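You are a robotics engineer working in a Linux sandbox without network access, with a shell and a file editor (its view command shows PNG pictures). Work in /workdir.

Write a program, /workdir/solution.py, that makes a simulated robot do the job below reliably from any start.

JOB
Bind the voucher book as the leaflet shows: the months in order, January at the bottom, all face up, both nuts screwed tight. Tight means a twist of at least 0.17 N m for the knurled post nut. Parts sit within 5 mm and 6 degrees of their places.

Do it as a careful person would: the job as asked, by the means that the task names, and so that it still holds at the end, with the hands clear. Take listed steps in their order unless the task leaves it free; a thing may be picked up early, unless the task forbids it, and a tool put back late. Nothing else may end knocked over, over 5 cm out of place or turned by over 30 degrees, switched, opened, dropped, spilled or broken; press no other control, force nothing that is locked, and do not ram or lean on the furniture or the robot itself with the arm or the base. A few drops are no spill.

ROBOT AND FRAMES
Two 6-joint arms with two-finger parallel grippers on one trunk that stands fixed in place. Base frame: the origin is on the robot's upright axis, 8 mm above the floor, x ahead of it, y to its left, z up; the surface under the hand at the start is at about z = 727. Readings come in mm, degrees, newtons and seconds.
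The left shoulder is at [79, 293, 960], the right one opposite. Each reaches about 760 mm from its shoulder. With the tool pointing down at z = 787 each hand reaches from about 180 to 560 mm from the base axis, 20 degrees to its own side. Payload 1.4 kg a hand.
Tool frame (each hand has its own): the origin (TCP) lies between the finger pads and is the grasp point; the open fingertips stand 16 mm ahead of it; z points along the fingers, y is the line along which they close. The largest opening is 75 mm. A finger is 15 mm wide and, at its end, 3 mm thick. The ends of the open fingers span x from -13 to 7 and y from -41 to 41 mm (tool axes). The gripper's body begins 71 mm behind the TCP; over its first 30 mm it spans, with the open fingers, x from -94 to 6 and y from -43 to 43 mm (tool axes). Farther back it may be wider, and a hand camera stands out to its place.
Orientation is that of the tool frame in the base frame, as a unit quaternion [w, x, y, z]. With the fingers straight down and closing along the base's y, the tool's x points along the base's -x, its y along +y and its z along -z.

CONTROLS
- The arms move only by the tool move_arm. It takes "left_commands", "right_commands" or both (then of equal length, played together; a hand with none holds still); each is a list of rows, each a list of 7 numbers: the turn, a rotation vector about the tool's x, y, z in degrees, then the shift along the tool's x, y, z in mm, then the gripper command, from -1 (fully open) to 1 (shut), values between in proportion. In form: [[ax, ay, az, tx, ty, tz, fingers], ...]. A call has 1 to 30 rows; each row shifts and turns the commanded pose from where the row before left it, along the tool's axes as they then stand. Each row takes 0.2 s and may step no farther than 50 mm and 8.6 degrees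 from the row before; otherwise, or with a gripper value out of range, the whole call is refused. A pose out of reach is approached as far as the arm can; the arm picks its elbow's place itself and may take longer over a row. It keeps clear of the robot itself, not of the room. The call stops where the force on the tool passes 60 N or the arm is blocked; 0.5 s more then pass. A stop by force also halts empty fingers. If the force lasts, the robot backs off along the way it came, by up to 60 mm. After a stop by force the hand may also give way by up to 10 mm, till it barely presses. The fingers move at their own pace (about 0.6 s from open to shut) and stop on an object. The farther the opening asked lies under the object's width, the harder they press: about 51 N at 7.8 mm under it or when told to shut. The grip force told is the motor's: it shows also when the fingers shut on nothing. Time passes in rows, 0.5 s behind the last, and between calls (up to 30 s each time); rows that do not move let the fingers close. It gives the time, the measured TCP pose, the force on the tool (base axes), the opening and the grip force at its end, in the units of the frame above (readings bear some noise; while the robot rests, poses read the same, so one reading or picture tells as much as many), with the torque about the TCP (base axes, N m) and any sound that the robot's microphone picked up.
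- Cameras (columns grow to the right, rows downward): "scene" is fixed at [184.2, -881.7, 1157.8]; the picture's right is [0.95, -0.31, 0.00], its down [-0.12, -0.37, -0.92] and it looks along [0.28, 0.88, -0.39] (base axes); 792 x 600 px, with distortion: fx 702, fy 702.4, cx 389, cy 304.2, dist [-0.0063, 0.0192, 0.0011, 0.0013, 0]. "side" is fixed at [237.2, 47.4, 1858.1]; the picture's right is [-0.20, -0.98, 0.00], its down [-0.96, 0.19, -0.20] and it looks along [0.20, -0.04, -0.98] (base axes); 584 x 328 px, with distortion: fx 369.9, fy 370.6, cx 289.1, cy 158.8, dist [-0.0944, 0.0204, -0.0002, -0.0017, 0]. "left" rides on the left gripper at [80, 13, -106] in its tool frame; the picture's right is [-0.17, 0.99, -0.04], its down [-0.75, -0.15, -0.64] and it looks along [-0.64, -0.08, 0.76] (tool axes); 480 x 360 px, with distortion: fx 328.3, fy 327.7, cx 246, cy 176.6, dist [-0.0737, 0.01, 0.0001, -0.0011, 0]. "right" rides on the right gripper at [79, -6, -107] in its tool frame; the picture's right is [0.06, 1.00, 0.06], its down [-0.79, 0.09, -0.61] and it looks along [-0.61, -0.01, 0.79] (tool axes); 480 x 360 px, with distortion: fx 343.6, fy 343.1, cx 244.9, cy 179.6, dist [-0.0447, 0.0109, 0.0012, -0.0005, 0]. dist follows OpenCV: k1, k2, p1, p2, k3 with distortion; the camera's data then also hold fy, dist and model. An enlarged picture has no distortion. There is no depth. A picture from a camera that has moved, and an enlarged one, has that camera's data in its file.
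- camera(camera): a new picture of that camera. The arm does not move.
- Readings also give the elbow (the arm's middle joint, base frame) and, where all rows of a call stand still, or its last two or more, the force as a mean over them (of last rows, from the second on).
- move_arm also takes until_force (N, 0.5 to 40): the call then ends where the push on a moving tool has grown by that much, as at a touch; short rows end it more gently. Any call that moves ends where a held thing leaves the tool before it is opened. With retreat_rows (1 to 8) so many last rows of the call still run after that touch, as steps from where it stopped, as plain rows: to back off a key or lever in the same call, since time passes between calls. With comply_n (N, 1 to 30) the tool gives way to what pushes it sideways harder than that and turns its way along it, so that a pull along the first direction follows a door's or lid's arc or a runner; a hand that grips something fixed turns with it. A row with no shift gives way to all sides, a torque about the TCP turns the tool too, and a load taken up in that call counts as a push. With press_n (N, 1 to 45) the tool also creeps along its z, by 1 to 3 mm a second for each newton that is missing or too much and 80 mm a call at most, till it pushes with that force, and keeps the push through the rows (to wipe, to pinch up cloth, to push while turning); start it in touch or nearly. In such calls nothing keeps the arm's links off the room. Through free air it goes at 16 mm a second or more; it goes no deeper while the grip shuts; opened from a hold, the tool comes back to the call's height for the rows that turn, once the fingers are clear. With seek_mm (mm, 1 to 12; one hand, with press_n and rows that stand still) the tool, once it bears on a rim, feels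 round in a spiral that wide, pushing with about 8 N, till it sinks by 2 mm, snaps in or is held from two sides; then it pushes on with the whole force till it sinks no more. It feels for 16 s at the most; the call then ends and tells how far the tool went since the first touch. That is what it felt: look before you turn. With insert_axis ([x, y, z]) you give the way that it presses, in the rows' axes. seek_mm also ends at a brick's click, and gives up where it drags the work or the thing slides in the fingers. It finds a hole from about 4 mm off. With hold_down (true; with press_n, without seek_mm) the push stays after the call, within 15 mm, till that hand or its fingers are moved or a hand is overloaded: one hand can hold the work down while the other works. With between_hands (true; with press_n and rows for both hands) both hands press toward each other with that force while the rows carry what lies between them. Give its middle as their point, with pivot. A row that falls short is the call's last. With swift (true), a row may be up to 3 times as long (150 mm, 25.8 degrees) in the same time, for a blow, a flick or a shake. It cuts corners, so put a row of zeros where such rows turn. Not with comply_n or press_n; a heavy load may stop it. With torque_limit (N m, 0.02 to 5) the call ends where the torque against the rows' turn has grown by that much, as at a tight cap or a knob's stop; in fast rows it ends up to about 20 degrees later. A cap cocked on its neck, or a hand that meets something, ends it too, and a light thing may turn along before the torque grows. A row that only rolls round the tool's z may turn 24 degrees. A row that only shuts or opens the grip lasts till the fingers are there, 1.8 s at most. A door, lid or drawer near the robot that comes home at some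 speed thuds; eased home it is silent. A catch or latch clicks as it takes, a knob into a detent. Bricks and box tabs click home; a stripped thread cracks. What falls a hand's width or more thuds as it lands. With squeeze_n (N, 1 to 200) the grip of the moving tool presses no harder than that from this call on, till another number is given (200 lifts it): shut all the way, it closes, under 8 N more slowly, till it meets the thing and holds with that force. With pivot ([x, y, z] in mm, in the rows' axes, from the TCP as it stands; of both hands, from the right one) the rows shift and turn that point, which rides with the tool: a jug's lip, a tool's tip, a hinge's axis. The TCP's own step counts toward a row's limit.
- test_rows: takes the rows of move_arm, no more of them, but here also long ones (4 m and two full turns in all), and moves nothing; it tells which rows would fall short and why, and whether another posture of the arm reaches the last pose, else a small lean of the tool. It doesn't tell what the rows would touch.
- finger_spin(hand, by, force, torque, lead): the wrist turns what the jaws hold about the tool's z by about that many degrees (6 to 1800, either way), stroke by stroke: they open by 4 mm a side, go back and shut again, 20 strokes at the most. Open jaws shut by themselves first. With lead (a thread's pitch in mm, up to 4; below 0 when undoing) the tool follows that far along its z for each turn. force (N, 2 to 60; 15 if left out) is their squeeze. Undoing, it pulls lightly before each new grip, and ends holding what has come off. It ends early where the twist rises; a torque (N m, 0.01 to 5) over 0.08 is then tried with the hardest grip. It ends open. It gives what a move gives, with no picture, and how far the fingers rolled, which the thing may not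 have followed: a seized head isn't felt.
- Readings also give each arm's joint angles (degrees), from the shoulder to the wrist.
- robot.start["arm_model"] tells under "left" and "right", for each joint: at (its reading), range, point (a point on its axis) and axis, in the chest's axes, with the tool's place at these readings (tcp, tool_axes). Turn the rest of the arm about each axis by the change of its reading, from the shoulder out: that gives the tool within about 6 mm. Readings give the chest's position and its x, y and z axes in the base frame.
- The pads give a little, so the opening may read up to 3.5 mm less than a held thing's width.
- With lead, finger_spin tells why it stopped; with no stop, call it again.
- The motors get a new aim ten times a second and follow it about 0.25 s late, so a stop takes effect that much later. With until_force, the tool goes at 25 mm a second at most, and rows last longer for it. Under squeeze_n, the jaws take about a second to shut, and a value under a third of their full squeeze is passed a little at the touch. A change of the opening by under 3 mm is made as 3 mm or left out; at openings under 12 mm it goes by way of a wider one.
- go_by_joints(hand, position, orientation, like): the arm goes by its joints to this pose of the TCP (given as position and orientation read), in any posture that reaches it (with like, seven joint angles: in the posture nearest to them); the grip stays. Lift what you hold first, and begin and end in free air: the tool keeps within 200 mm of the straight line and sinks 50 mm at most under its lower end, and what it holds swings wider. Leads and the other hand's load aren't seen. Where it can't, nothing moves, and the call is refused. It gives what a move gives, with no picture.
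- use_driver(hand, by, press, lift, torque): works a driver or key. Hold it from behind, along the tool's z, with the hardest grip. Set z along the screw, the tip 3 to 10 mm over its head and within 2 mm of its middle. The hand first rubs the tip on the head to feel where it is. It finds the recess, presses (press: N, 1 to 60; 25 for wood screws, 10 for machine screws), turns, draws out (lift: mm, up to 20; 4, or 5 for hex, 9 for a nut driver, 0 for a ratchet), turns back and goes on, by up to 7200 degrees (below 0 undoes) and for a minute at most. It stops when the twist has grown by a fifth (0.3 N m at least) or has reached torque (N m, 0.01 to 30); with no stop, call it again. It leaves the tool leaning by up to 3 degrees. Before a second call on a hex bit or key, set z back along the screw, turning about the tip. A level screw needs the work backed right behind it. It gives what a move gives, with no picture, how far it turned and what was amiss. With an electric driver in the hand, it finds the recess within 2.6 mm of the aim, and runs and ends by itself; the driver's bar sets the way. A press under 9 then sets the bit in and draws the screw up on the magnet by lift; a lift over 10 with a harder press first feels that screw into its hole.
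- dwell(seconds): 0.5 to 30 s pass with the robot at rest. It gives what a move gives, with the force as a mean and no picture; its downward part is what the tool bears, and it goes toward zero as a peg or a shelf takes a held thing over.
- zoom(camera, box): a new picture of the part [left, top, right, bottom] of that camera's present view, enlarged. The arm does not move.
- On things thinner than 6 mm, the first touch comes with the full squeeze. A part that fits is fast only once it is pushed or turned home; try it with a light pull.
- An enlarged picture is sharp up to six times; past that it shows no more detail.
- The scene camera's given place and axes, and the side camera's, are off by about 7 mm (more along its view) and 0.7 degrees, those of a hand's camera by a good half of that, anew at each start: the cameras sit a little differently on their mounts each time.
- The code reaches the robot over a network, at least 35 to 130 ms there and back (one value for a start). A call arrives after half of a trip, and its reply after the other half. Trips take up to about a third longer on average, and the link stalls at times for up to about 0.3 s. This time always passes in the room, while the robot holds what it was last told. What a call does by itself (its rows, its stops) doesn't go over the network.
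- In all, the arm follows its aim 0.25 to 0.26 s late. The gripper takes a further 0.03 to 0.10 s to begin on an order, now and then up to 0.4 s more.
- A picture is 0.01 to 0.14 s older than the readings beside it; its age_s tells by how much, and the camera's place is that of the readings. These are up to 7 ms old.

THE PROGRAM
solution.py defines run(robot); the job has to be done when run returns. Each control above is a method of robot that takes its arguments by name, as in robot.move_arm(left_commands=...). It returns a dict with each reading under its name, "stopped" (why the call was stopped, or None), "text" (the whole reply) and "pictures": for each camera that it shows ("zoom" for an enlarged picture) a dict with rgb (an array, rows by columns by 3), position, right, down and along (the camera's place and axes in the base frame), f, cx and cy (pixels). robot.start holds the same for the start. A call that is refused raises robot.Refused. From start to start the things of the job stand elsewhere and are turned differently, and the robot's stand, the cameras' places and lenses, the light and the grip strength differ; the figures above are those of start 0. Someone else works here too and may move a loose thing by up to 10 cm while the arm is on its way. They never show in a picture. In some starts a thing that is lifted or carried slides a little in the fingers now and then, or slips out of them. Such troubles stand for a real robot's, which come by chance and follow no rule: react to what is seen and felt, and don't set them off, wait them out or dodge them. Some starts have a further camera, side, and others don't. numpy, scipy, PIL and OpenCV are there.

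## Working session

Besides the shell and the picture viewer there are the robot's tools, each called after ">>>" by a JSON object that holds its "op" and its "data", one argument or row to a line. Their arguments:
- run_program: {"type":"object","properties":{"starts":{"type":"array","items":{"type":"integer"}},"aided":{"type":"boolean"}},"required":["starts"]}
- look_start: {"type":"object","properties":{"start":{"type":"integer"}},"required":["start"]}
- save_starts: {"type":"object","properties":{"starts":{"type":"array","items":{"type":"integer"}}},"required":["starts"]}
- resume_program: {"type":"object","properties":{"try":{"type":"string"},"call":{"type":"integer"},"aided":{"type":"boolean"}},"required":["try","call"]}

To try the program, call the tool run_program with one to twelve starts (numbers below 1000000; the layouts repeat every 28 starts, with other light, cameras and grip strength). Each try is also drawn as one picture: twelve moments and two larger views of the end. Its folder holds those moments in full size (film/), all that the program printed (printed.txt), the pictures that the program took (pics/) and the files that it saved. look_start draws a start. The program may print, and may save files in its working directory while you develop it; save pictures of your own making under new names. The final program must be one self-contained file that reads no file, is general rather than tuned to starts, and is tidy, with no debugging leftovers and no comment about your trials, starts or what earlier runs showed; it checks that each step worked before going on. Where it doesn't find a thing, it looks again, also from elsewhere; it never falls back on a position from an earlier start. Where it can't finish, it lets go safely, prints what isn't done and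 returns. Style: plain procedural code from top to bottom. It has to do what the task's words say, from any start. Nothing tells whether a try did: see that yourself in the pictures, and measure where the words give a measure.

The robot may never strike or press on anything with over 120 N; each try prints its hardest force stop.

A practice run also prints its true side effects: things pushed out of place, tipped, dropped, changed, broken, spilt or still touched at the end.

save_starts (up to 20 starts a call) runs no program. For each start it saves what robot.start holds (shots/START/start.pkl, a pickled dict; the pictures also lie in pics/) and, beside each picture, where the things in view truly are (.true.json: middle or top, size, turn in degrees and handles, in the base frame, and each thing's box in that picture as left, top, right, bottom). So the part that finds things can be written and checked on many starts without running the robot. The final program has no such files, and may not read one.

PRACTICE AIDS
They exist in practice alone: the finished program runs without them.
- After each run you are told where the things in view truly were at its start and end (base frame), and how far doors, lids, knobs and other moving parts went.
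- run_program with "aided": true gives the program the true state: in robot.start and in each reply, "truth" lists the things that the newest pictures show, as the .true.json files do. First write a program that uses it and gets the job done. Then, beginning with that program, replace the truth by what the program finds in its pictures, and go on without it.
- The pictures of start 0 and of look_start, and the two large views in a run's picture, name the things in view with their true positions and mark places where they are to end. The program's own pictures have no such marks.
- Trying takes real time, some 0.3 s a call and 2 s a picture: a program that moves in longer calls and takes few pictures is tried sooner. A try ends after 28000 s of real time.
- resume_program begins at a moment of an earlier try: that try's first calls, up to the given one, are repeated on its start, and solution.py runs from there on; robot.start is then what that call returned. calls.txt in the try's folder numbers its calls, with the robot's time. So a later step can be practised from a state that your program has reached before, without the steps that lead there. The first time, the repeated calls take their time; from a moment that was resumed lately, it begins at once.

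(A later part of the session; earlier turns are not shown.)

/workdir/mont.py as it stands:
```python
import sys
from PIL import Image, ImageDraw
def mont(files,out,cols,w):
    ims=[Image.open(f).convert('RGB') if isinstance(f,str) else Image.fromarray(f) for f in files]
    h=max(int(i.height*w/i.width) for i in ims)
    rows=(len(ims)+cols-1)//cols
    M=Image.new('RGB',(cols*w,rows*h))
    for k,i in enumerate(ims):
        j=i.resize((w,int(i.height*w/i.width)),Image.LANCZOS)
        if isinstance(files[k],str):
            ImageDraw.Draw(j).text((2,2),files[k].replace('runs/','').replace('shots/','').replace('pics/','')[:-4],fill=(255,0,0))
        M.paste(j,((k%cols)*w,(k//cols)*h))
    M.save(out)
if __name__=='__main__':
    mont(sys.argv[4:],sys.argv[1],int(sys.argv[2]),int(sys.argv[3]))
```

```bash
cd /workdir && cat src/h_look.py src/i_act.py src/j_run.py; cat harness.py full_dev.py; cat S L P
```

```text
# ---------------------------------------------------------------- looking

def survey(w, nudge=0.0):
    """Pictures of the whole table from both hands."""
    pictures = []
    for hand in HANDS:
        use(w, hand)
        travel(w, hand, park_pose(w, hand), FULL_OPENING)
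        for pose in survey_poses(w, hand, nudge):
            follow(w, hand, swing(w[hand], aimed(w, hand), pose) + [pose])
            pictures.append(snap(w, hand))
    return pictures


def view_pose(w, hand, pose, distance):
    """A pose from which the hand's camera looks at a part as steeply and freely as it can."""
    arm, boxes, mount = w[hand], room(w), w[hand]["mount"]
    focus = apply(mount, np.array([0, -0.17, 1]) * distance)
    free = free_view(arm["lens"], mount, FULL_OPENING)
    ring = apply(pose, [(x, y, 0) for x in (-62, -30, 0, 30, 72) for y in (-28, 0, 28)])
    inward, options = bearing(arm["base"] - pose[:3, 3]), []
    for turn, pitch, lean in itertools.product(range(-120, 121, 20), (30, 15, 0, -15), range(0, 51, 10)):
        tool = tool_pose(pose[:3, 3], inward + turn, 0, math.copysign(lean, turn)) @ frame(rot(y=pitch)) @ frame(None, -focus)
        camera = tool @ mount
        slant = math.degrees(math.acos((camera[2, 3] - pose[2, 3]) / norm(camera[:3, 3] - pose[:3, 3])))
        hidden = 1 - sample(free, pixels(arm["lens"], apply(inv(camera), ring))).mean()
        options.append((max(slant, 12) + 60 * hidden + 0.06 * norm(rotvec(inv(tool) @ aimed(w, hand))), tool))
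    for _, tool in sorted(options, key=lambda option: option[0]):
        if slack(arm, tool) > 4 and clearance(w, hand, boxes, tool, FULL_OPENING) > 18:
            return tool
    return park_pose(w, hand) if distance > 400 else view_pose(w, hand, pose, distance + 50)


def recognise(w, pictures, name, reach, turn=None):
    """Looks for a part in the pictures, round its last place, and notes its pose if it is there."""
    kind, last = kind_of(name), w["parts"][name]
    yaws = None if turn is None or kind == "nut" else bearing(last[:3, 0]) + np.arange(-turn, turn + 1, 3)
    heights = [last[2, 3]] + [resting(w, kind) + lift for lift in (-3, 10) if abs(resting(w, kind) + lift - last[2, 3]) > 5]
    others = [pose[:2, 3] for other, pose in w["parts"].items() if other != name and kind_of(other) == kind]
    for z in heights:
        for found in candidates(w, pictures, kind, (*last[:2, 3], z), reach, 5, yaws):
            pose = found["pose"]
            if found["score"] < 0.7 and len(pictures) == 1 or any(norm(pose[:2, 3] - other) < 18 for other in others):
                continue
            if kind == "bundle":
                costs = month_costs(found["pictures"], pose, w["scale"])
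                unmoved = norm(pose[:2, 3] - last[:2, 3]) < 25
                if costs[MONTHS.index(name)] > min(costs.min(), 2.5) + unmoved:
                    continue
            log("SEEN", name, round(found["score"], 2), difference(last, pose))
            w["parts"][name] = pose
            return True
    return False


def wide_views(w, hand, pose):
    """Pictures of the surroundings of a pose, one after the other."""
    for step in ((0, 0, 0), (-50, 80, 0), (50, 80, 0), (50, -80, 0), (-50, -80, 0)):
        travel(w, hand, view_pose(w, hand, shifted(pose, step), 300), FULL_OPENING)
        yield snap(w, hand)


def look(w, hand, name, tool=None):
    """Finds a loose part from close by; if it has gone, searches round its place and then the whole table."""
    use(w, hand)
    for _ in range(3):
        last = w["parts"][name]
        travel(w, hand, view_pose(w, hand, last, 195) if tool is None else tool, FULL_OPENING)
        close, tool = [snap(w, hand)], None
        if recognise(w, close, name, 40, 24) or recognise(w, close, name, 130):
            if norm(w["parts"][name][:3, 3] - last[:3, 3]) < 35:
                return
        elif not any(recognise(w, [picture], name, 190) for picture in wide_views(w, hand, last)):
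            w["parts"].update(find_parts(w, survey(w), [part for part in w["parts"] if part != "back"]))
            break
    raise RuntimeError(f"{name} wasn't where it had been")


def topmost(w):
    """The kind of the part on top of the book, and its pose."""
    layers = ["back"] + [name for name in w["bound"] if name not in NUTS]
    return kind_of(layers[-1]), shifted(w["parts"]["back"], stack_height(w) * w["scale"] * UP)


def look_at_book(w):
    """Finds the book by the part on top of it."""
    use(w, BINDER)
    for _ in range(3):
        kind, top = topmost(w)
        travel(w, BINDER, view_pose(w, BINDER, top, 300 - stack_height(w)), FULL_OPENING)
        for picture in itertools.chain([snap(w, BINDER)], wide_views(w, BINDER, top)):
            found = [result["pose"] for result in candidates(w, [picture], kind, top[:3, 3], 130, 5)
                     if result["score"] > 0.7 and post_contrast([picture], levelled(result["pose"], resting(w, "back")), w["scale"]) > 0.03]
            if found:
                pose = min(found, key=lambda pose: norm(pose[:3, 3] - top[:3, 3]))
                log("BOOK", difference(top, pose))
                w["parts"]["back"] = levelled(pose, pose[2, 3] - stack_height(w) * w["scale"])
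                if norm(pose[:3, 3] - top[:3, 3]) < 30:
                    return
                break
    raise RuntimeError("the book isn't to be seen")


# ---------------------------------------------------------------- moving parts on the table

def holds(w, hand, name):
    width = 5.7 if name == "back" else SIZE[kind_of(name)][1]
    return -4.5 < opening(w, hand) - width * w["scale"] < 3


def pick(w, hand, name, grip):
    arm, kind, tool = w[hand], kind_of(name), w["parts"][name] @ grip
    travel(w, hand, shifted(tool, LIFT * UP), spread(w, kind))
    straight(w, hand, shifted(tool, 14 * UP))
    trim(w, hand)
    straight(w, hand, shifted(tool, -DIG[kind] * UP), 6)
    follow(w, hand, [aimed(w, hand)] * 3, 0, squeeze_n=SQUEEZE[kind])
    if not holds(w, hand, name):
        follow(w, hand, [aimed(w, hand)] * 2, spread(w, kind))
        raise RuntimeError(f"the fingers missed {name}")
    log("GRIP", name, hand, round(opening(w, hand) / w["scale"], 1), w["reply"][hand + "_finger_force"], (here(w, hand) - tool)[:3, 3], round(grip[2, 0], 2))
    arm.update(load=name, held=inv(grip))
    straight(w, hand, shifted(tool, LIFT * UP), 12)


def let_go(w, hand):
    """Opens the fingers and notes where that leaves the part."""
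    arm, name = w[hand], w[hand]["load"]
    w["parts"][name], arm["load"] = levelled(here(w, hand) @ arm["held"], resting(w, kind_of(name))), None
    follow(w, hand, [aimed(w, hand)] * 3, spread(w, kind_of(name)))


def rise(w, hand, height=LIFT):
    straight(w, hand, raised(w[hand], aimed(w, hand), aimed(w, hand)[2, 3] + height), 20)


def put(w, hand, spot):
    tool = spot @ inv(w[hand]["held"])
    travel(w, hand, shifted(tool, LIFT * UP))
    straight(w, hand, tool, 8)
    let_go(w, hand)
    rise(w, hand)


def carry(w, hand, name, grip, spot):
    pick(w, hand, name, grip)
    put(w, hand, spot)


def push(w, hand, name, way, end):
    travel(w, hand, shifted(way[0], LIFT * UP), 0)
    straight(w, hand, shifted(way[0], 14 * UP))
    trim(w, hand)
    w["parts"][name] = end
    follow(w, hand, line(aimed(w, hand), way[0], 6) + way + way[-1:])
    straight(w, hand, shifted(way[-1], 0.4 * (way[-2] - way[-1])[:3, 3] + 6 * UP))
    rise(w, hand)


# ---------------------------------------------------------------- binding

def see_load(w):
    """Measures how the part sits in the binding hand."""
    arm, picture = w[BINDER], snap(w, BINDER)
    kind, results = kind_of(arm["load"]), []
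    for slide, turn in ((0, 0), (-7, 0), (7, 0), (0, 12), (0, -12), (-14, 0), (14, 0)):
        result = {"pose": picture["tool"] @ arm["held"] @ frame(rot(y=turn), (slide, 0, 0))}
        for _ in range(2):
            result = fit([picture], kind, w["scale"], result["pose"], 4, 4)
        results.append((min(result["score"], result["groups"][4:].max()), result["pose"]))
        if results[-1][0] > 0.85:
            break
    score, pose = max(results, key=lambda rated: rated[0])
    log("HELD", round(score, 2), difference(picture["tool"] @ arm["held"], pose))
    if score < 0.6:
        raise RuntimeError(f"{arm['load']} sits badly in the fingers")
    arm["held"] = inv(picture["tool"]) @ pose
    return picture


def post_tips(w):
    return apply(w["parts"]["back"], POSTS * w["scale"])


def seat(w, kind, height):
    """The pose of a part whose holes are in line with the posts, with its underside at a height over their tips."""
    book, scale = w["parts"]["back"], w["scale"]
    return book @ frame(None, (0, (POSTS[0, 1] - HOLES[kind][0][1]) * scale, (POSTS[0, 2] + SIZE[kind][2]) * scale + height))


def peek_pose(w):
    """The pose nearest to threading from which both tips show past the fingers and the held part."""
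    arm, name = w[BINDER], w[BINDER]["load"]
    free = free_view(arm["lens"], arm["mount"], opening(w, BINDER))
    for low, high in blocks(w, name):
        box = apply(inv(arm["mount"]) @ arm["held"], np.array(list(itertools.product(*zip(low, high)))) * w["scale"])
        cv2.fillConvexPoly(free, cv2.convexHull(pixels(arm["lens"], box).round().astype(np.int32)), 0)
    rings = np.array([tip + 7 * rot(z=angle)[:, 0] for tip in post_tips(w) for angle in range(0, 360, 45)])
    steps = [hinge("z", turn, (x, y, 0)) for turn in range(-25, 11, 5) for x in range(-60, 61, 6) for y in range(-70, 31, 5)]
    for step in sorted(steps, key=lambda step: norm(apply(step, POSTS) - POSTS).sum()):
        tool = seat(w, kind_of(name), 12) @ step @ inv(arm["held"])
        if sample(free, pixels(arm["lens"], apply(inv(tool @ arm["mount"]), rings))).min() > 0.9 and slack(arm, tool) > 0:
            return tool
    raise RuntimeError("the posts can't be seen past the part")


def close_up(w, picture, point):
    """An enlarged picture round a point that the binding hand's camera sees."""
    half = np.array([60, 45])
    middle = np.clip(project(picture, point), half, picture["rgb"].shape[1::-1] - half)
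    return snap(w, BINDER, (*middle - half, *middle + half))


def see_tips(w, picture):
    """Corrects the book's pose from the tips of its posts."""
    found = [find_tip(close_up(w, picture, guess), guess, w["scale"]) for guess in post_tips(w)]
    (near, far), scores = zip(*found)
    log("TIPS", np.array([near, far] - post_tips(w))[:, :2].ravel(), np.array(scores), round(norm(far - near) / w["scale"], 1))
    if min(scores) < 0.27 or abs(norm(far - near) / w["scale"] - 80) > 3:
        return False
    w["parts"]["back"] = hinge("z", bearing(far - near), (near + far) / 2) @ frame(None, -POSTS.mean(0) * w["scale"])
    return True


def hole_offsets(w):
    """Where the lower ends of the held part's holes are, from the tips of the posts."""
    kind = kind_of(w[BINDER]["load"])
    holes = np.array([(x, y, -SIZE[kind][2]) for x, y in HOLES[kind]]) * w["scale"]
    return apply(here(w, BINDER) @ w[BINDER]["held"], holes) - post_tips(w)


def feel_down(w, tool, depth, radius):
    """Lowers the tool in small circles, so that a hole that is a little off finds its post."""
    circles = [shifted(tool, radius * math.sin(math.pi * share) ** 0.5 * rot(z=900 * share)[:, 0] - depth * share * UP)
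               for share in np.linspace(0.05, 0.999, 18)]
    follow(w, BINDER, circles)


def thread(w, name):
    """Brings the holes of the held part over both posts; tells whether that worked."""
    arm, kind = w[BINDER], kind_of(name)
    travel(w, BINDER, shifted(peek_pose(w), 16 * UP))
    for attempt in range(4):
        if attempt == 0:
            see_load(w)
        straight(w, BINDER, peek_pose(w), 15)
        trim(w, BINDER)
        if not see_tips(w, see_load(w)):
            return False
        for height in (7, 4, 2):
            straight(w, BINDER, seat(w, kind, height) @ inv(arm["held"]), 15)
            trim(w, BINDER, 0.5)
        log("OVER", hole_offsets(w).ravel())
        feel_down(w, seat(w, kind, 1.5) @ inv(arm["held"]), 6, 1.2 + 0.5 * attempt)
        see_load(w)
        log("DOWN", hole_offsets(w).ravel())
        if hole_offsets(w)[:, 2].max() < -1.5:
            straight(w, BINDER, seat(w, kind, -10) @ inv(arm["held"]), 2)
            see_load(w)
            log("DEEP", hole_offsets(w).ravel())
            if hole_offsets(w)[:, 2].max() < -5:
                return True
        straight(w, BINDER, shifted(aimed(w, BINDER), (12 - hole_offsets(w)[:, 2].min()) * UP), 5)
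    return False


def lies_on_book(w, picture, name):
    """Whether the picture shows the part flat on the stack with its holes on the posts."""
    kind = kind_of(name)
    place = seat(w, kind, (stack_height(w) - POSTS[0, 2]) * w["scale"])
    for found in candidates(w, [picture], kind, place[:3, 3], 12, 1, bearing(place[:3, 0]) + np.arange(-6, 7, 2)):
        log("LIES", name, round(found["score"], 2), difference(place, found["pose"]))
        higher = found["pose"][2, 3] - place[2, 3]
        if found["score"] > 0.7 and abs(higher) < 4.5 and tilt(found["pose"]) < 4:
            w["parts"]["back"] = shifted(w["parts"]["back"], 0.5 * higher * UP)
            return True
    return False


def lay_on(w, name):
    """Threads the held part, leads it down the posts, lets go and tells whether it lies on the stack."""
    arm, kind = w[BINDER], kind_of(name)
    if not thread(w, name):
        raise RuntimeError(f"{name} didn't go on the posts")
    depth = min((POSTS[0, 2] - stack_height(w)) * w["scale"] - 4, 62)
    straight(w, BINDER, seat(w, kind, -depth) @ inv(arm["held"]), 6)
    let_go(w, BINDER)
    rise(w, BINDER, depth + 22)
    return lies_on_book(w, snap(w, BINDER), name)


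# ---------------------------------------------------------------- the job

def prepare(w):
    """Calibrates the arms and finds the parts; tells whether all were found."""
    names, pictures = ("back",) + ORDER, []
    for nudge in (0, 25):
        pictures += survey(w, nudge)
        if adjust(w, pictures):
            w["parts"] = find_parts(w, pictures, names)
        if len(w["parts"]) == len(names):
            break
    rack = rack_under(w, w["parts"])
    if rack is not None:
        w["parts"]["rack"] = rack
    return all(name in w["parts"] for name in names)


def advance(w, name):
    """Takes the next step toward binding a part, after a fresh look; tells whether the part is in its place."""
    if name != "back" and norm(w["parts"][name][:2, 3] - w["parts"]["back"][:2, 3]) < 60:
        use(w, BINDER)
        travel(w, BINDER, seat(w, "bundle", 30) @ binding_grasps(w, "bundle")[0], FULL_OPENING)
        if lies_on_book(w, snap(w, BINDER), name):
            return True
        look(w, BINDER, name)
    deed, hand, part, plan = next_step(w, name)
    for first in (True, False):
        look(w, hand, part, shifted(w["parts"][part] @ plan[0], 55 * UP) if deed == "bind" else None)
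        seen = hand, part
        deed, hand, part, plan = next_step(w, name, HANDS if first else [hand])
        if seen == (hand, part):
            break
    else:
        return False
    log("STEP", part, deed, hand)
    if deed == "bind":
        pick(w, hand, name, *plan)
        return lay_on(w, name)
    (carry if deed == "carry" else push)(w, hand, part, *plan)
    if part == "back":
        look_at_book(w)
        return suits_binding(w, w["parts"]["back"])
    return False


def free_hands(w):
    """After a mishap: lifts the hands clear and puts down what they still hold."""
    for hand in HANDS:
        arm = w[hand]
        if arm["load"] and not holds(w, hand, arm["load"]):
            let_go(w, hand)
        near_posts = norm(aimed(w, hand)[:2, 3] - w["parts"]["back"][:2, 3]) < 80
        rise(w, hand, max(0, w["table"] + (175 if near_posts else 70) - aimed(w, hand)[2, 3]))
        if arm["load"]:
            name, grip, now = arm["load"], inv(arm["held"]), aimed(w, hand) @ arm["held"]
            boxes = room(w, name)
            put(w, hand, next(free_spots(w, name, lambda spot: norm(difference(now, spot)),
                                         lambda spot: can_grip(w, hand, name, spot @ grip, boxes, 10))))


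def bind(w, name):
    for _ in range(14):
        checkpoint(w, name)
        try:
            if advance(w, name):
                if name != "back":
                    del w["parts"][name]
                    w["bound"].append(name)
                return True
        except RuntimeError as mishap:
            log("MISHAP", mishap)
            free_hands(w)
    return False
"""Development wrapper: logs every call, keeps truth, writes checkpoints."""
from dev import *
import traceback
LOG=[None]
def log(*a):
    if LOG[0] is None: LOG[0]=open('log.txt','w')
    print(*a,file=LOG[0],flush=True)
class Logged:
    def __init__(s,robot,n=0):
        LOG[0]=None
        s.r=robot; s.start=robot.start; s.Refused=robot.Refused; s.n=n; s.T={}; s.raw={}; s.note(robot.start)
    def note(s,rep):
        if rep.get('truth'):
            s.T.update(things(rep['truth']))
            s.raw.update({(t['name'].split()[0].capitalize() if 'bundle' in t['name'] else t['name'].split()[-1]):dict(t,n=s.n) for t in rep['truth']})
    def __getattr__(s,name):
        def call(**k):
            rep=getattr(s.r,name)(**k); s.n+=1; s.note(rep)
            if name in('camera','zoom'): log(f'  #{s.n} {name} {k}'); return rep
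            hs=[h for h in m.HANDS if h+'_commands' in k or k.get('hand')==h] or m.HANDS
            o={a:b for a,b in k.items() if 'commands' not in a}
            for h in hs:
                if h+'_position' in rep:
                    log(f"  #{s.n} t={rep['clock']:.1f} {name} {h[0]} n={len(k.get(h+'_commands',[]))} {o or ''} p={rep[h+'_position']} F={rep.get(h+'_mean force',rep[h+'_wrist_force'])} M={rep[h+'_moment']} gap={rep[h+'_opening']} grip={rep[h+'_finger_force']} {rep['stopped'] or ''}",{a:b for a,b in rep.items() if not a.startswith(('left_','right_','chest','left joints','right joints','stopped')) and a not in('stopped','text','clock','pictures','truth')} or '')
            if name!='move_arm': log('     ',[l for l in rep['text'].split('\n') if not l.startswith(('left_','right_','chest','clock'))])
            return rep
        return call
def save(x,name): pickle.dump(x,open(name,'wb'))
def tr(robot,n):
    t=robot.raw.get(n); return None if t is None else (n,t['n'],t['centre'],t['yaw'],t['tilt'],t['foot_top_z'])
m.log=log
def after_survey(robot,s):
    import t10
    w,pics,T=None,None,None
    st,pics,T=pickle.load(open(f'/workdir/runs/007_start{s}/survey.pkl','rb'))
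    w=pickle.load(open(f'/workdir/runs/007_start{s}/w.pkl','rb')); w0=m.begin(Fake(st))
    for h in m.HANDS: w[h]['aim']=m.to_read(w0[h],m.park_pose(w0,h))
    w['robot']=Logged(robot,72); w['reply']=robot.start
    return w,[fat(p,w) for p in pics],T
def checkpoint(w,name):
    R=w['robot'];log('CK',R.n,name,round(time.time()-T0));save({k:v for k,v in w.items() if k not in('robot','reply')},f'ck{R.n}.pkl')
T0=time.time()
m.checkpoint=checkpoint
if not hasattr(m,'snap0'):
    m.snap0=m.snap
    def snap(w,hand,box=None):
        p=m.snap0(w,hand,box);os.makedirs('p',exist_ok=True);q=slim(p);q['n']=w['robot'].n;save(q,f"p/{q['n']}.pkl");return p
    m.snap=snap
def from_ck(robot,run,n):
    w=pickle.load(open(glob.glob(f'/workdir/runs/{run}*/ck{n}.pkl')[0],'rb'));w['robot']=Logged(robot,n);w['reply']=robot.start;return w
def surveyed(robot,s):
    w,pics,T=after_survey(robot,s);st=pickle.load(open(f'/workdir/runs/007_start{s}/survey.pkl','rb'))[0];w0=m.begin(Fake(st))
    for h in m.HANDS: w[h]={**w0[h],**w[h]}
    w['bound']=[];w['parts']['rack']=m.rack_under(w,w['parts']);return w
import sys; sys.path.insert(0,'/workdir')
from harness import *
def run(robot):
    w=m.begin(Logged(robot));ok=m.prepare(w);log('PREP',ok,[n for n in m.ORDER+('back','rack') if n not in w['parts']])
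    if not ok: return
    for n in ('back',)+m.ORDER[:14]:
        if not m.bind(w,n): break
    checkpoint(w,'end')
#!/bin/bash
d=$(ls -d /workdir/runs/* | tail -1); [ -n "$1" ] && d=$(ls -d /workdir/runs/$1 | tail -1)
sed 's/  */ /g; s/\[ /[/g' $d/log.txt | grep -E "^[A-Z]|stopped|out of reach|sound|heard" | cut -c1-${W:-170}
#!/bin/bash
d=$(ls -d /workdir/runs/* | tail -1); [ -n "$1" ] && d=$(ls -d /workdir/runs/$1 | tail -1)
sed 's/  */ /g; s/move_arm //; s/M=\[[^]]*\]//' $d/log.txt | grep -v -E "camera|zoom" | cut -c1-${W:-220}
#!/usr/bin/env python
import sys; sys.path.insert(0,'/workdir')
import glob,pickle,cv2,os
from mont import mont
d=sorted(glob.glob('/workdir/runs/'+sys.argv[1]))[-1];ns=[]
for a in sys.argv[2].split(','):
    a=a.split('-');ns+=range(int(a[0]),int(a[-1])+1)
ims=[]
for n in ns:
    if os.path.exists(f'{d}/p/{n}.pkl'):
        im=pickle.load(open(f'{d}/p/{n}.pkl','rb'))['rgb'].copy();cv2.putText(im,str(n),(5,25),0,.9,(255,0,0),2);ims.append(im)
mont(ims,'/workdir/v/a.jpg',int(sys.argv[3]) if len(sys.argv)>3 else 5,int(sys.argv[4]) if len(sys.argv)>4 else 300)
```

```bash
cd /workdir && for s in 7 4; do echo == $s; ./S "023_start$s" | grep -E "GRIP|MISHAP|STEP" | cut -c1-90 | paste -sd'|' | sed 's/|STEP/\nSTEP/g'; done
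```

```text
== 7
STEP back carry left|GRIP back left 4.9 58.6 [1.18 0.17 -0.15] -0.5
STEP January carry right|GRIP January right 53.4 15.8 [-2.53 0.74 1.97] -0.66|MISHAP January slipped
STEP January push right
STEP January push right
STEP January carry left|GRIP January left 56.1 6.5 [0.98 -1.72 -2.11] -0.66
STEP January bind left|MISHAP the fingers missed January
STEP January bind left|GRIP January left 56.1 6.4 [-1.38 -0.37 -1.92] 0.42
STEP February push left
STEP February push left
STEP February carry left|GRIP February left 56.2 10.0 [0.4 -1.51 -2.27] -0.68
STEP February bind left|GRIP February left 56.1 10.3 [-1.24 -0.14 -1.12] 0.42
STEP March carry right|MISHAP the fingers missed March
STEP March carry right|GRIP March right 56.0 8.8 [-2.11 0.54 -2.58] 0.0
STEP March bind left|GRIP March left 56.1 6.3 [-2.83 -0.02 -1.04] 0.42
STEP April bind left|GRIP April left 56.1 10.7 [-1.86 -1.63 -0.92] 0.42
STEP May push right
STEP May carry right|GRIP May right 56.0 5.4 [1.34 -1.1 1.67] -0.68
STEP May bind left|GRIP May left 56.1 6.2 [0.95 0.87 -0.92] 0.42
STEP June bind left|GRIP June left 56.1 6.8 [-1.74 -2.19 -1.15] 0.42
STEP July carry right|GRIP July right 56.1 6.9 [0.72 -0.25 -2.65] 0.0
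STEP July bind left|GRIP July left 56.1 6.4 [-0.46 -0.51 -1.41] 0.42
STEP August push left
STEP August push left
STEP August push left
STEP August bind left|GRIP August left 56.1 5.9 [1.08 -0.84 -0.22] 0.42
STEP September bind left|GRIP September left 56.1 8.9 [-2.19 -0.44 -1.55] 0.42
STEP October carry right|GRIP October right 51.7 8.7 [-2.53 -1.66 0.23] 0.0
STEP October bind left|GRIP October left 56.1 10.3 [-0.93 -1.73 -1.1 ] 0.42
STEP November carry left|GRIP November left 56.1 5.2 [-2.4 -1.06 -1.81] 0.0|MISHAP November slipped
STEP November carry left|MISHAP the fingers missed November
STEP November carry left|MISHAP the fingers missed November
STEP November carry left|MISHAP the fingers missed November
STEP November carry left|MISHAP the fingers missed November
STEP November carry left|GRIP November left 53.7 5.9 [-1.22 -0.46 -2.08] 0.0|MISHAP stopped in row 3 (left hand): the held thing left the tool; the commanded pose is n
STEP November carry left|MISHAP the fingers missed November
STEP November carry left|GRIP November left 53.4 8.6 [-2.62 -0.49 -2.11] 0.0
STEP November bind left|GRIP November left 54.1 5.1 [-2.24 -1.5 -1.77] 0.42|MISHAP November sits badly in the fingers
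STEP November bind left|GRIP November left 54.3 6.2 [-1.84 0.82 -0.64] 0.42|MISHAP November sits badly in the fingers
STEP November bind left|GRIP November left 53.9 5.3 [-1.19 1.25 -1.03] 0.42|MISHAP November sits badly in the fingers
STEP November bind left|GRIP November left 55.9 7.3 [-0.74 0.98 -1.17] 0.42
STEP December push right
STEP December push right
STEP December carry right|GRIP December right 57.4 7.3 [0.69 0.44 1.8 ] -0.68
STEP December bind left|GRIP December left 56.1 7.4 [-2.66 -1.7 -1.26] 0.42|MISHAP stopped in row 8 (left hand): the held thing left the tool; the commanded pose is n
STEP December bind left|GRIP December left 56.1 6.2 [-1.86 -1.38 -0.64] 0.42
STEP cover push left
STEP cover carry left|GRIP cover left 57.7 14.7 [-1.12 -0.61 0.13] 0.26|MISHAP stopped in row 4 (left hand): the held thing left the tool; the commanded pose is n
STEP cover bind left|GRIP cover left 57.6 15.7 [-0.62 1.52 -0.97] 0.42
STEP bar push left
STEP bar push left
STEP bar push left
STEP bar carry left|GRIP bar left 15.7 25.7 [0.93 1. -0.9 ] -0.46
STEP bar bind left|GRIP bar left 15.2 28.2 [-0.4 -0.33 -1.64] 0.42
== 4
STEP back carry left|GRIP back left 4.5 50.2 [0.33 2.43 -1.11] -0.5
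STEP January carry right|GRIP January right 54.0 7.0 [0.41 0.91 -0.8 ] 0.0
STEP January bind left|GRIP January left 56.2 5.2 [1.15 0.68 -0.35] 0.42
STEP February push left
STEP February push left
STEP February push left
STEP February carry left|GRIP February left 55.9 5.1 [0.95 0.98 0.01] -0.68|MISHAP stopped in row 7 (left hand): the held thing left the tool; the commanded pose is n
STEP February carry left|GRIP February left 56.2 5.9 [1.91 0.94 1.32] -0.66
STEP February bind left|GRIP February left 55.9 8.3 [-1.86 -0.65 -1.15] 0.42
STEP March carry right|GRIP March right 56.2 5.0 [-3.54 -3.03 -2.54] 0.0
STEP March bind left|GRIP March left 55.9 5.4 [-2.18 -0.04 -0.49] 0.42
STEP April bind left|GRIP April left 55.9 9.6 [-1.46 -1.09 -0.36] 0.42|MISHAP April slipped|MISHAP April wasn't where it had been|MISHAP April wasn't where it had been|MISHAP April wasn't where it had been|MISHAP April wasn't where it had been|MISHAP April wasn't where it had been|MISHAP April wasn't where it had been|MISHAP April wasn't where it had been|MISHAP April wasn't where it had been|MISHAP April wasn't where it had been|MISHAP April wasn't where it had been|MISHAP April wasn't where it had been|MISHAP April wasn't where it had been|MISHAP April wasn't where it had been
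```

```bash
cd /workdir && cat dev.py; ls runs; ls runs/023_start7 | head -30 | paste -sd' '
```

```text
import os; os.environ["OPENBLAS_NUM_THREADS"]="1"
import pickle,glob,json,time,sys,os,re
import numpy as np, cv2
np.set_printoptions(precision=2,suppress=True,linewidth=200)
def source(): return ''.join(open(f).read() for f in sorted(glob.glob('/workdir/src/*.py'))).rstrip()+'\n'
import types
m=types.ModuleType('m'); exec(compile(source(),'/workdir/main.py','exec'),m.__dict__); sys.modules['m']=m; m.log=print
from mont import mont
def things(L):
    T={}
    for t in L:
        n=t['name'].split()[0].capitalize() if 'bundle' in t['name'] else t['name'].split()[-1]
        b='bundle' in t['name']
        c=np.array([*t['centre'][:2],t['foot_top_z'][1] if n!='back' else t['foot_top_z'][0]+6])-b*m.rot(z=t['yaw'])@[6,0,0]
        T[n]=m.frame(m.rot(z=t['yaw']),c)
        if n=='back': T['scale']=(t['size'][0]+t['size'][2])/279; T['table']=t['foot_top_z'][0]
    return T
def truth(s): return things([t for f in glob.glob(f'/workdir/shots/{s}/pics/*.true.json') for t in json.load(open(f))['things']])
def draw(p,items=(),k=1):
    im=cv2.resize(p['rgb'],None,fx=k,fy=k,interpolation=cv2.INTER_CUBIC)
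    for kind,scale,T,col in items:
        P=m.outline(kind)[0]*scale if isinstance(kind,str) else np.array(kind,float)*scale
        for u in m.project(p,m.apply(T,P)): cv2.circle(im,tuple(((np.clip((u+.5)*k-.5,-99,9999))*16).round().astype(int).tolist()),12,col,-1,cv2.LINE_AA,4)
    return im
def ortho(pics,T,xr,yr,k=1):
    U,V=np.meshgrid(np.arange(xr[0],xr[1],1/k),-np.arange(-yr[1],-yr[0],1/k)); G=m.apply(T,np.stack([U,V,0*U],-1));a=0;b=1e-30
    for p in pics:
        uv=m.project(p,G);wt=(m.sample(p['free'],uv)/m.norm(G-p['camera'][:3,3])**8)[...,None];a=a+wt*m.sample(p['rgb'],uv);b=b+wt
    return (a/b).astype(np.uint8)
def slim(p): return {k:v for k,v in p.items() if k not in('tone','free')}
def fat(p,w=None):
    p['tone']=np.log(p['rgb'].astype(np.float32)+40)*1.15
    if w: m.register(w,p)
    return p
class Fake:
    def __init__(s,st): s.start=st
cv2.setNumThreads(1)
if __name__=='__main__': open('/workdir/main.py','w').write(source())
002_start0
003_start0
004_start12
005_start0
006_start0
006_start1
006_start12
006_start2
006_start4
006_start7
007_start0
007_start12
007_start4
007_start7
008_start0
009_start0
010_start0
011_start0
012_start0
013_start0
014_start0
015_start0
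016_start0
017_start0
018_start0
019_start0
020_start0
021_start0
022_start0
023_start16
023_start3
023_start4
023_start7
calls.txt ck105.pkl ck112.pkl ck126.pkl ck135.pkl ck159.pkl ck167.pkl ck176.pkl ck188.pkl ck212.pkl ck222.pkl ck233.pkl ck259.pkl ck283.pkl ck291.pkl ck303.pkl ck330.pkl ck354.pkl ck366.pkl ck392.pkl ck400.pkl ck407.pkl ck414.pkl ck438.pkl ck474.pkl ck476.pkl ck488.pkl ck514.pkl ck526.pkl ck536.pkl
```

```bash
cd /workdir && ./L 023_start7 | grep -B4 -A1 -E "missed|slipped|left the tool" | grep -vE "^CK|^--" | cut -c1-170 | head -120
```

```text
 #93 t=177.2 r n=4 p=[560.4, -119.5, 748.5] F=[-0.3, -3.9, 8.3]  gap=70.0 grip=0.1 
 #94 t=179.8 r n=3 {'squeeze_n': 7} p=[557.7, -119.2, 748.4] F=[1.28, -2.81, 7.52]  gap=52.2 grip=15.8 
GRIP January right 53.4 15.8 [-2.53 0.74 1.97] -0.66
 #95 t=181.1 r n=3 p=[558.7, -117.9, 775.8] F=[-4.4, -1.3, 0.1]  gap=49.9 grip=16.6 
MISHAP January slipped
 #96 t=182.6 l n=1 p=[276.8, 400.8, 961.6] F=[-0.08, -0.19, -0.53]  gap=74.8 grip=0.1 
 #130 t=255.0 l n=1 p=[507.1, 37.9, 764.6] F=[0.2, -0.7, 1.1]  gap=70.9 grip=0.2 
 #131 t=256.2 l n=3 p=[507.7, 37.7, 747.7] F=[-5.0, 1.6, 3.7]  gap=70.9 grip=0.3 
 #132 t=259.6 l n=3 {'squeeze_n': 7} p=[507.2, 37.3, 747.7] F=[-1.22, 1.1, 3.76]  gap=50.2 grip=18.4 
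 #133 t=260.8 l n=2 p=[513.3, 35.7, 748.4] F=[3.61, 0.53, 3.93]  gap=70.0 grip=0.0 
MISHAP the fingers missed January
 #134 t=261.9 l n=3 p=[509.3, 38.3, 797.8] F=[0.9, 0.3, -1.1]  gap=70.1 grip=0.2 
 #217 t=421.5 r n=1 p=[414.8, -302.1, 761.0] F=[0.4, -0.3, 0.5]  gap=68.7 grip=0.1 
 #218 t=422.6 r n=3 p=[415.5, -303.5, 746.0] F=[-1.7, 0.6, 7.9]  gap=68.7 grip=0.1 
 #219 t=428.6 r n=3 {'squeeze_n': 7} p=[414.1, -303.4, 745.8] F=[-1.1, 1.19, 8.54]  gap=62.5 grip=4.8 
 #220 t=429.8 r n=2 p=[416.4, -304.1, 746.1] F=[0.94, 0.85, 8.24]  gap=69.5 grip=0.1 
MISHAP the fingers missed March
 #221 t=430.5 l n=1 p=[278.5, 399.8, 960.9] F=[2.09, 0.48, 0.36]  gap=69.9 grip=0.0 
 #521 t=921.1 l n=3 p=[533.6, 465.3, 745.6] F=[-5.6, -3.0, 3.2]  gap=68.9 grip=0.1 
 #522 t=923.3 l n=3 {'squeeze_n': 7} p=[531.1, 465.3, 745.8] F=[-1.77, -0.53, 3.19]  gap=54.9 grip=5.2 
GRIP November left 56.1 5.2 [-2.4 -1.06 -1.81] 0.0
 #523 t=925.2 l n=3 p=[533.1, 465.4, 776.2] F=[4.7, 2.5, -1.8]  gap=37.0 grip=3.6 
MISHAP November slipped
 #524 t=926.5 l n=3 p=[535.0, 465.5, 779.7] F=[-2.83, -1.31, 0.15]  gap=69.7 grip=0.1 
 #531 t=944.4 l n=1 p=[536.6, 462.1, 761.7] F=[-4.6, -2.4, 0.9]  gap=68.8 grip=0.0 
 #532 t=945.6 l n=3 p=[534.2, 461.8, 746.3] F=[3.3, 1.9, 4.1]  gap=68.8 grip=0.0 
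 #533 t=947.7 l n=3 {'squeeze_n': 7} p=[534.0, 460.5, 746.0] F=[0.48, 0.49, 2.73]  gap=48.9 grip=6.2 
 #534 t=948.9 l n=2 p=[535.2, 461.5, 746.3] F=[1.32, 0.96, 2.75]  gap=69.8 grip=0.0 
MISHAP the fingers missed November
 #535 t=950.1 l n=3 p=[534.3, 460.3, 800.3] F=[-2.2, -1.8, -1.0]  gap=69.9 grip=0.1 
 #541 t=967.1 l n=1 p=[536.3, 464.1, 765.1] F=[-0.6, -2.0, 1.3]  gap=70.9 grip=0.1 
 #542 t=968.4 l n=4 p=[535.1, 463.5, 746.9] F=[4.9, 3.3, 3.8]  gap=70.8 grip=0.0 
 #543 t=970.6 l n=3 {'squeeze_n': 7} p=[534.7, 463.1, 746.6] F=[0.36, 0.48, 2.01]  gap=48.8 grip=5.8 
 #544 t=971.7 l n=2 p=[537.7, 464.7, 746.8] F=[0.14, 0.61, 2.33]  gap=69.7 grip=0.1 
MISHAP the fingers missed November
 #545 t=972.9 l n=3 p=[534.3, 463.1, 799.4] F=[-0.9, -0.6, -1.3]  gap=69.8 grip=0.1 
 #551 t=989.9 l n=1 p=[534.8, 465.0, 763.4] F=[-2.8, -1.8, 1.0]  gap=68.8 grip=0.1 
 #552 t=991.1 l n=3 p=[535.3, 464.7, 746.4] F=[-2.4, -1.2, 1.6]  gap=68.8 grip=0.0 
 #553 t=993.8 l n=3 {'squeeze_n': 7} p=[535.4, 463.9, 746.6] F=[0.29, 0.26, 1.89]  gap=49.2 grip=8.1 
 #554 t=995.1 l n=2 p=[541.7, 465.3, 747.4] F=[4.19, 1.78, 3.32]  gap=70.1 grip=0.1 
MISHAP the fingers missed November
 #555 t=996.2 l n=3 p=[535.7, 462.9, 800.8] F=[-2.0, -0.1, -0.5]  gap=70.2 grip=0.0 
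 #561 t=1013.2 l n=1 p=[538.0, 466.3, 764.2] F=[1.1, 0.6, 1.8]  gap=69.0 grip=0.1 
 #562 t=1014.4 l n=3 p=[538.0, 464.5, 747.4] F=[-4.6, -2.1, 3.0]  gap=69.0 grip=0.4 
 #563 t=1016.8 l n=3 {'squeeze_n': 7} p=[536.4, 463.9, 747.7] F=[-2.89, -0.83, 2.6]  gap=49.9 grip=4.7 
 #564 t=1017.9 l n=2 p=[529.7, 463.4, 748.0] F=[0.66, 2.6, 5.34]  gap=69.6 grip=0.0 
MISHAP the fingers missed November
 #565 t=1019.0 l n=3 p=[527.9, 461.3, 800.7] F=[2.7, 1.2, -0.9]  gap=69.9 grip=0.0 
 #570 t=1026.7 l n=1 p=[531.8, 466.7, 762.5] F=[-2.3, -0.6, -0.3]  gap=70.9 grip=0.0 
 #571 t=1027.8 l n=3 p=[533.6, 467.7, 746.1] F=[-6.0, -1.1, 2.3]  gap=70.9 grip=0.3 
 #572 t=1030.4 l n=3 {'squeeze_n': 7} p=[531.9, 467.7, 746.0] F=[0.14, 0.68, 3.81]  gap=52.5 grip=5.9 
GRIP November left 53.7 5.9 [-1.22 -0.46 -2.08] 0.0
 #573 t=1032.9 l n=3 p=[532.8, 468.4, 778.7] F=[-5.9, -1.9, 1.1]  gap=30.7 grip=0.0 stopped in row 3 (left hand): the held thing left the tool; the commanded pose is now 
MISHAP stopped in row 3 (left hand): the held thing left the tool; the commanded pose is now the measured one
 #574 t=1034.4 l n=3 p=[532.2, 468.1, 777.5] F=[1.07, 0.65, 0.25]  gap=70.2 grip=0.1 
 #581 t=1052.5 l n=1 p=[532.0, 465.8, 764.1] F=[2.1, 1.2, -0.4]  gap=69.0 grip=0.0 
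 #582 t=1053.8 l n=3 p=[532.1, 466.5, 745.9] F=[-5.6, -2.6, 2.7]  gap=69.0 grip=0.1 
 #583 t=1056.4 l n=3 {'squeeze_n': 7} p=[530.2, 465.0, 746.0] F=[0.06, 0.29, 3.0]  gap=49.3 grip=7.7 
 #584 t=1057.5 l n=2 p=[533.0, 465.6, 746.1] F=[-1.02, -0.56, 1.95]  gap=70.3 grip=0.1 
MISHAP the fingers missed November
 #585 t=1058.7 l n=3 p=[532.6, 465.1, 800.6] F=[5.8, 1.6, 0.2]  gap=70.3 grip=0.1 
 #699 t=1239.4 l n=4 p=[479.7, -15.8, 747.1] F=[-0.9, 0.6, 4.6]  gap=69.5 grip=0.3 
 #700 t=1241.5 l n=3 {'squeeze_n': 7} p=[477.7, -16.5, 747.2] F=[0.0, 1.33, 3.83]  gap=54.9 grip=7.4 
GRIP December left 56.1 7.4 [-2.66 -1.7 -1.26] 0.42
 #701 t=1242.7 l n=3 p=[478.9, -14.9, 776.3] F=[0.0, -0.6, -1.2]  gap=54.9 grip=6.9 
 #702 t=1246.2 l n=20 p=[435.9, 48.8, 848.4] F=[2.9, -1.5, -0.6]  gap=26.7 grip=0.2 stopped in row 8 (left hand): the held thing left the tool; the commanded pose is now 
MISHAP stopped in row 8 (left hand): the held thing left the tool; the commanded pose is now the measured one
 #703 t=1247.8 l n=3 p=[436.3, 48.3, 848.6] F=[-0.81, -0.06, 0.13]  gap=70.2 grip=0.0 
 #747 t=1313.2 l n=3 p=[569.9, 109.0, 746.2] F=[-5.4, 1.8, 4.2]  gap=72.0 grip=0.1 
 #748 t=1315.6 l n=3 {'squeeze_n': 12} p=[569.7, 108.4, 746.5] F=[-2.89, 1.16, 4.03]  gap=56.4 grip=14.7 
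GRIP cover left 57.7 14.7 [-1.12 -0.61 0.13] 0.26
 #749 t=1316.8 l n=3 p=[569.6, 109.2, 775.6] F=[4.3, 0.1, -1.8]  gap=56.4 grip=14.1 
 #750 t=1320.0 l n=4 p=[537.4, 174.9, 783.4] F=[-1.8, 0.5, 0.9]  gap=25.9 grip=0.0 stopped in row 4 (left hand): the held thing left the tool; the commanded pose is now t
MISHAP stopped in row 4 (left hand): the held thing left the tool; the commanded pose is now the measured one
 #751 t=1321.4 l n=3 p=[536.6, 174.8, 782.4] F=[0.72, -0.22, -0.26]  gap=71.6 grip=0.1 
```

```bash
cd /workdir && ./L 023_start3 | grep -B8 -A1 -E "missed" | grep -vE "^CK|^--" | cut -c1-170 | head -34
```

```text
 #399 t=665.8 l n=19 p=[270.5, 249.8, 802.5] F=[-0.1, -1.1, 1.6]  gap=75.0 grip=0.0 
SEEN September 1.0 [ 0.7 -0.17 0.06 -1.13 -2.19 1.95]
STEP September carry left
 #401 t=670.7 l n=18 p=[252.5, 227.9, 772.5] F=[-0.3, 1.0, 0.2]  gap=69.0 grip=0.0 
 #402 t=671.5 l n=1 p=[254.3, 227.4, 755.7] F=[-0.6, -0.4, 1.3]  gap=69.0 grip=0.2 
 #403 t=672.7 l n=3 p=[253.6, 227.5, 742.4] F=[2.5, -2.0, 24.4]  gap=68.8 grip=0.1 
 #404 t=678.7 l n=3 {'squeeze_n': 7} p=[252.1, 226.2, 742.3] F=[0.58, -1.79, 23.39]  gap=63.4 grip=4.7 
 #405 t=679.7 l n=2 p=[253.3, 228.5, 742.4] F=[2.62, -1.07, 22.62]  gap=70.2 grip=0.1 
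MISHAP the fingers missed September
 #406 t=681.0 l n=3 p=[253.0, 226.7, 794.6] F=[0.3, 0.3, -2.0]  gap=70.5 grip=0.0 
 #408 t=683.5 l n=3 p=[256.8, 209.3, 797.3] F=[-1.6, 1.6, 1.2]  gap=75.0 grip=0.1 
SEEN September 0.99 [-0.2 0.14 -0.11 -2.36 0.36 0.08]
STEP September carry left
 #410 t=685.4 l n=3 p=[254.0, 230.1, 775.0] F=[1.5, -2.0, -0.7]  gap=69.2 grip=0.0 
 #411 t=686.2 l n=1 p=[253.6, 230.0, 755.7] F=[0.7, 0.0, 1.6]  gap=69.2 grip=0.2 
 #412 t=687.4 l n=3 p=[252.5, 230.6, 742.7] F=[2.4, -0.1, 21.7]  gap=69.0 grip=0.0 
 #413 t=693.4 l n=3 {'squeeze_n': 7} p=[251.0, 229.8, 742.7] F=[0.31, -1.41, 18.36]  gap=64.5 grip=5.7 
 #414 t=694.6 l n=2 p=[252.5, 230.8, 742.8] F=[1.69, -0.6, 17.02]  gap=69.3 grip=0.0 
MISHAP the fingers missed September
 #415 t=695.8 l n=3 p=[252.6, 230.4, 796.5] F=[1.1, 0.4, -1.3]  gap=69.5 grip=0.2 
 #417 t=698.2 l n=3 p=[254.8, 210.7, 799.1] F=[-0.4, 0.8, 0.5]  gap=74.5 grip=0.0 
SEEN September 1.0 [ 0.1 -0.11 -0.02 0.39 -0.13 0.12]
STEP September carry left
 #419 t=700.0 l n=3 p=[252.8, 229.5, 776.4] F=[0.7, -0.7, -1.3]  gap=70.5 grip=0.0 
 #420 t=700.8 l n=1 p=[252.9, 228.4, 758.6] F=[-0.4, -0.2, 1.4]  gap=70.5 grip=0.0 
 #421 t=702.2 l n=4 p=[251.1, 232.0, 741.8] F=[1.5, -0.7, 27.5]  gap=70.3 grip=0.2 
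 #422 t=708.2 l n=3 {'squeeze_n': 7} p=[250.5, 231.4, 741.6] F=[-1.24, -3.81, 27.73]  gap=65.1 grip=5.1 
 #423 t=709.4 l n=2 p=[251.2, 232.1, 742.1] F=[2.65, -1.38, 27.7]  gap=69.8 grip=0.0 
MISHAP the fingers missed September
 #424 t=710.6 l n=3 p=[251.9, 231.6, 793.1] F=[0.8, -0.8, -1.4]  gap=70.1 grip=0.1 
 #426 t=713.1 l n=3 p=[256.3, 211.7, 795.5] F=[-2.0, 1.1, 0.1]  gap=75.0 grip=0.1 
SEEN September 1.0 [-0.15 -0.06 0.13 -0.67 0.23 -0.35]
STEP September carry left
 #428 t=715.1 l n=3 p=[252.7, 231.0, 774.2] F=[2.2, -1.5, -1.4]  gap=69.0 grip=0.2 
```

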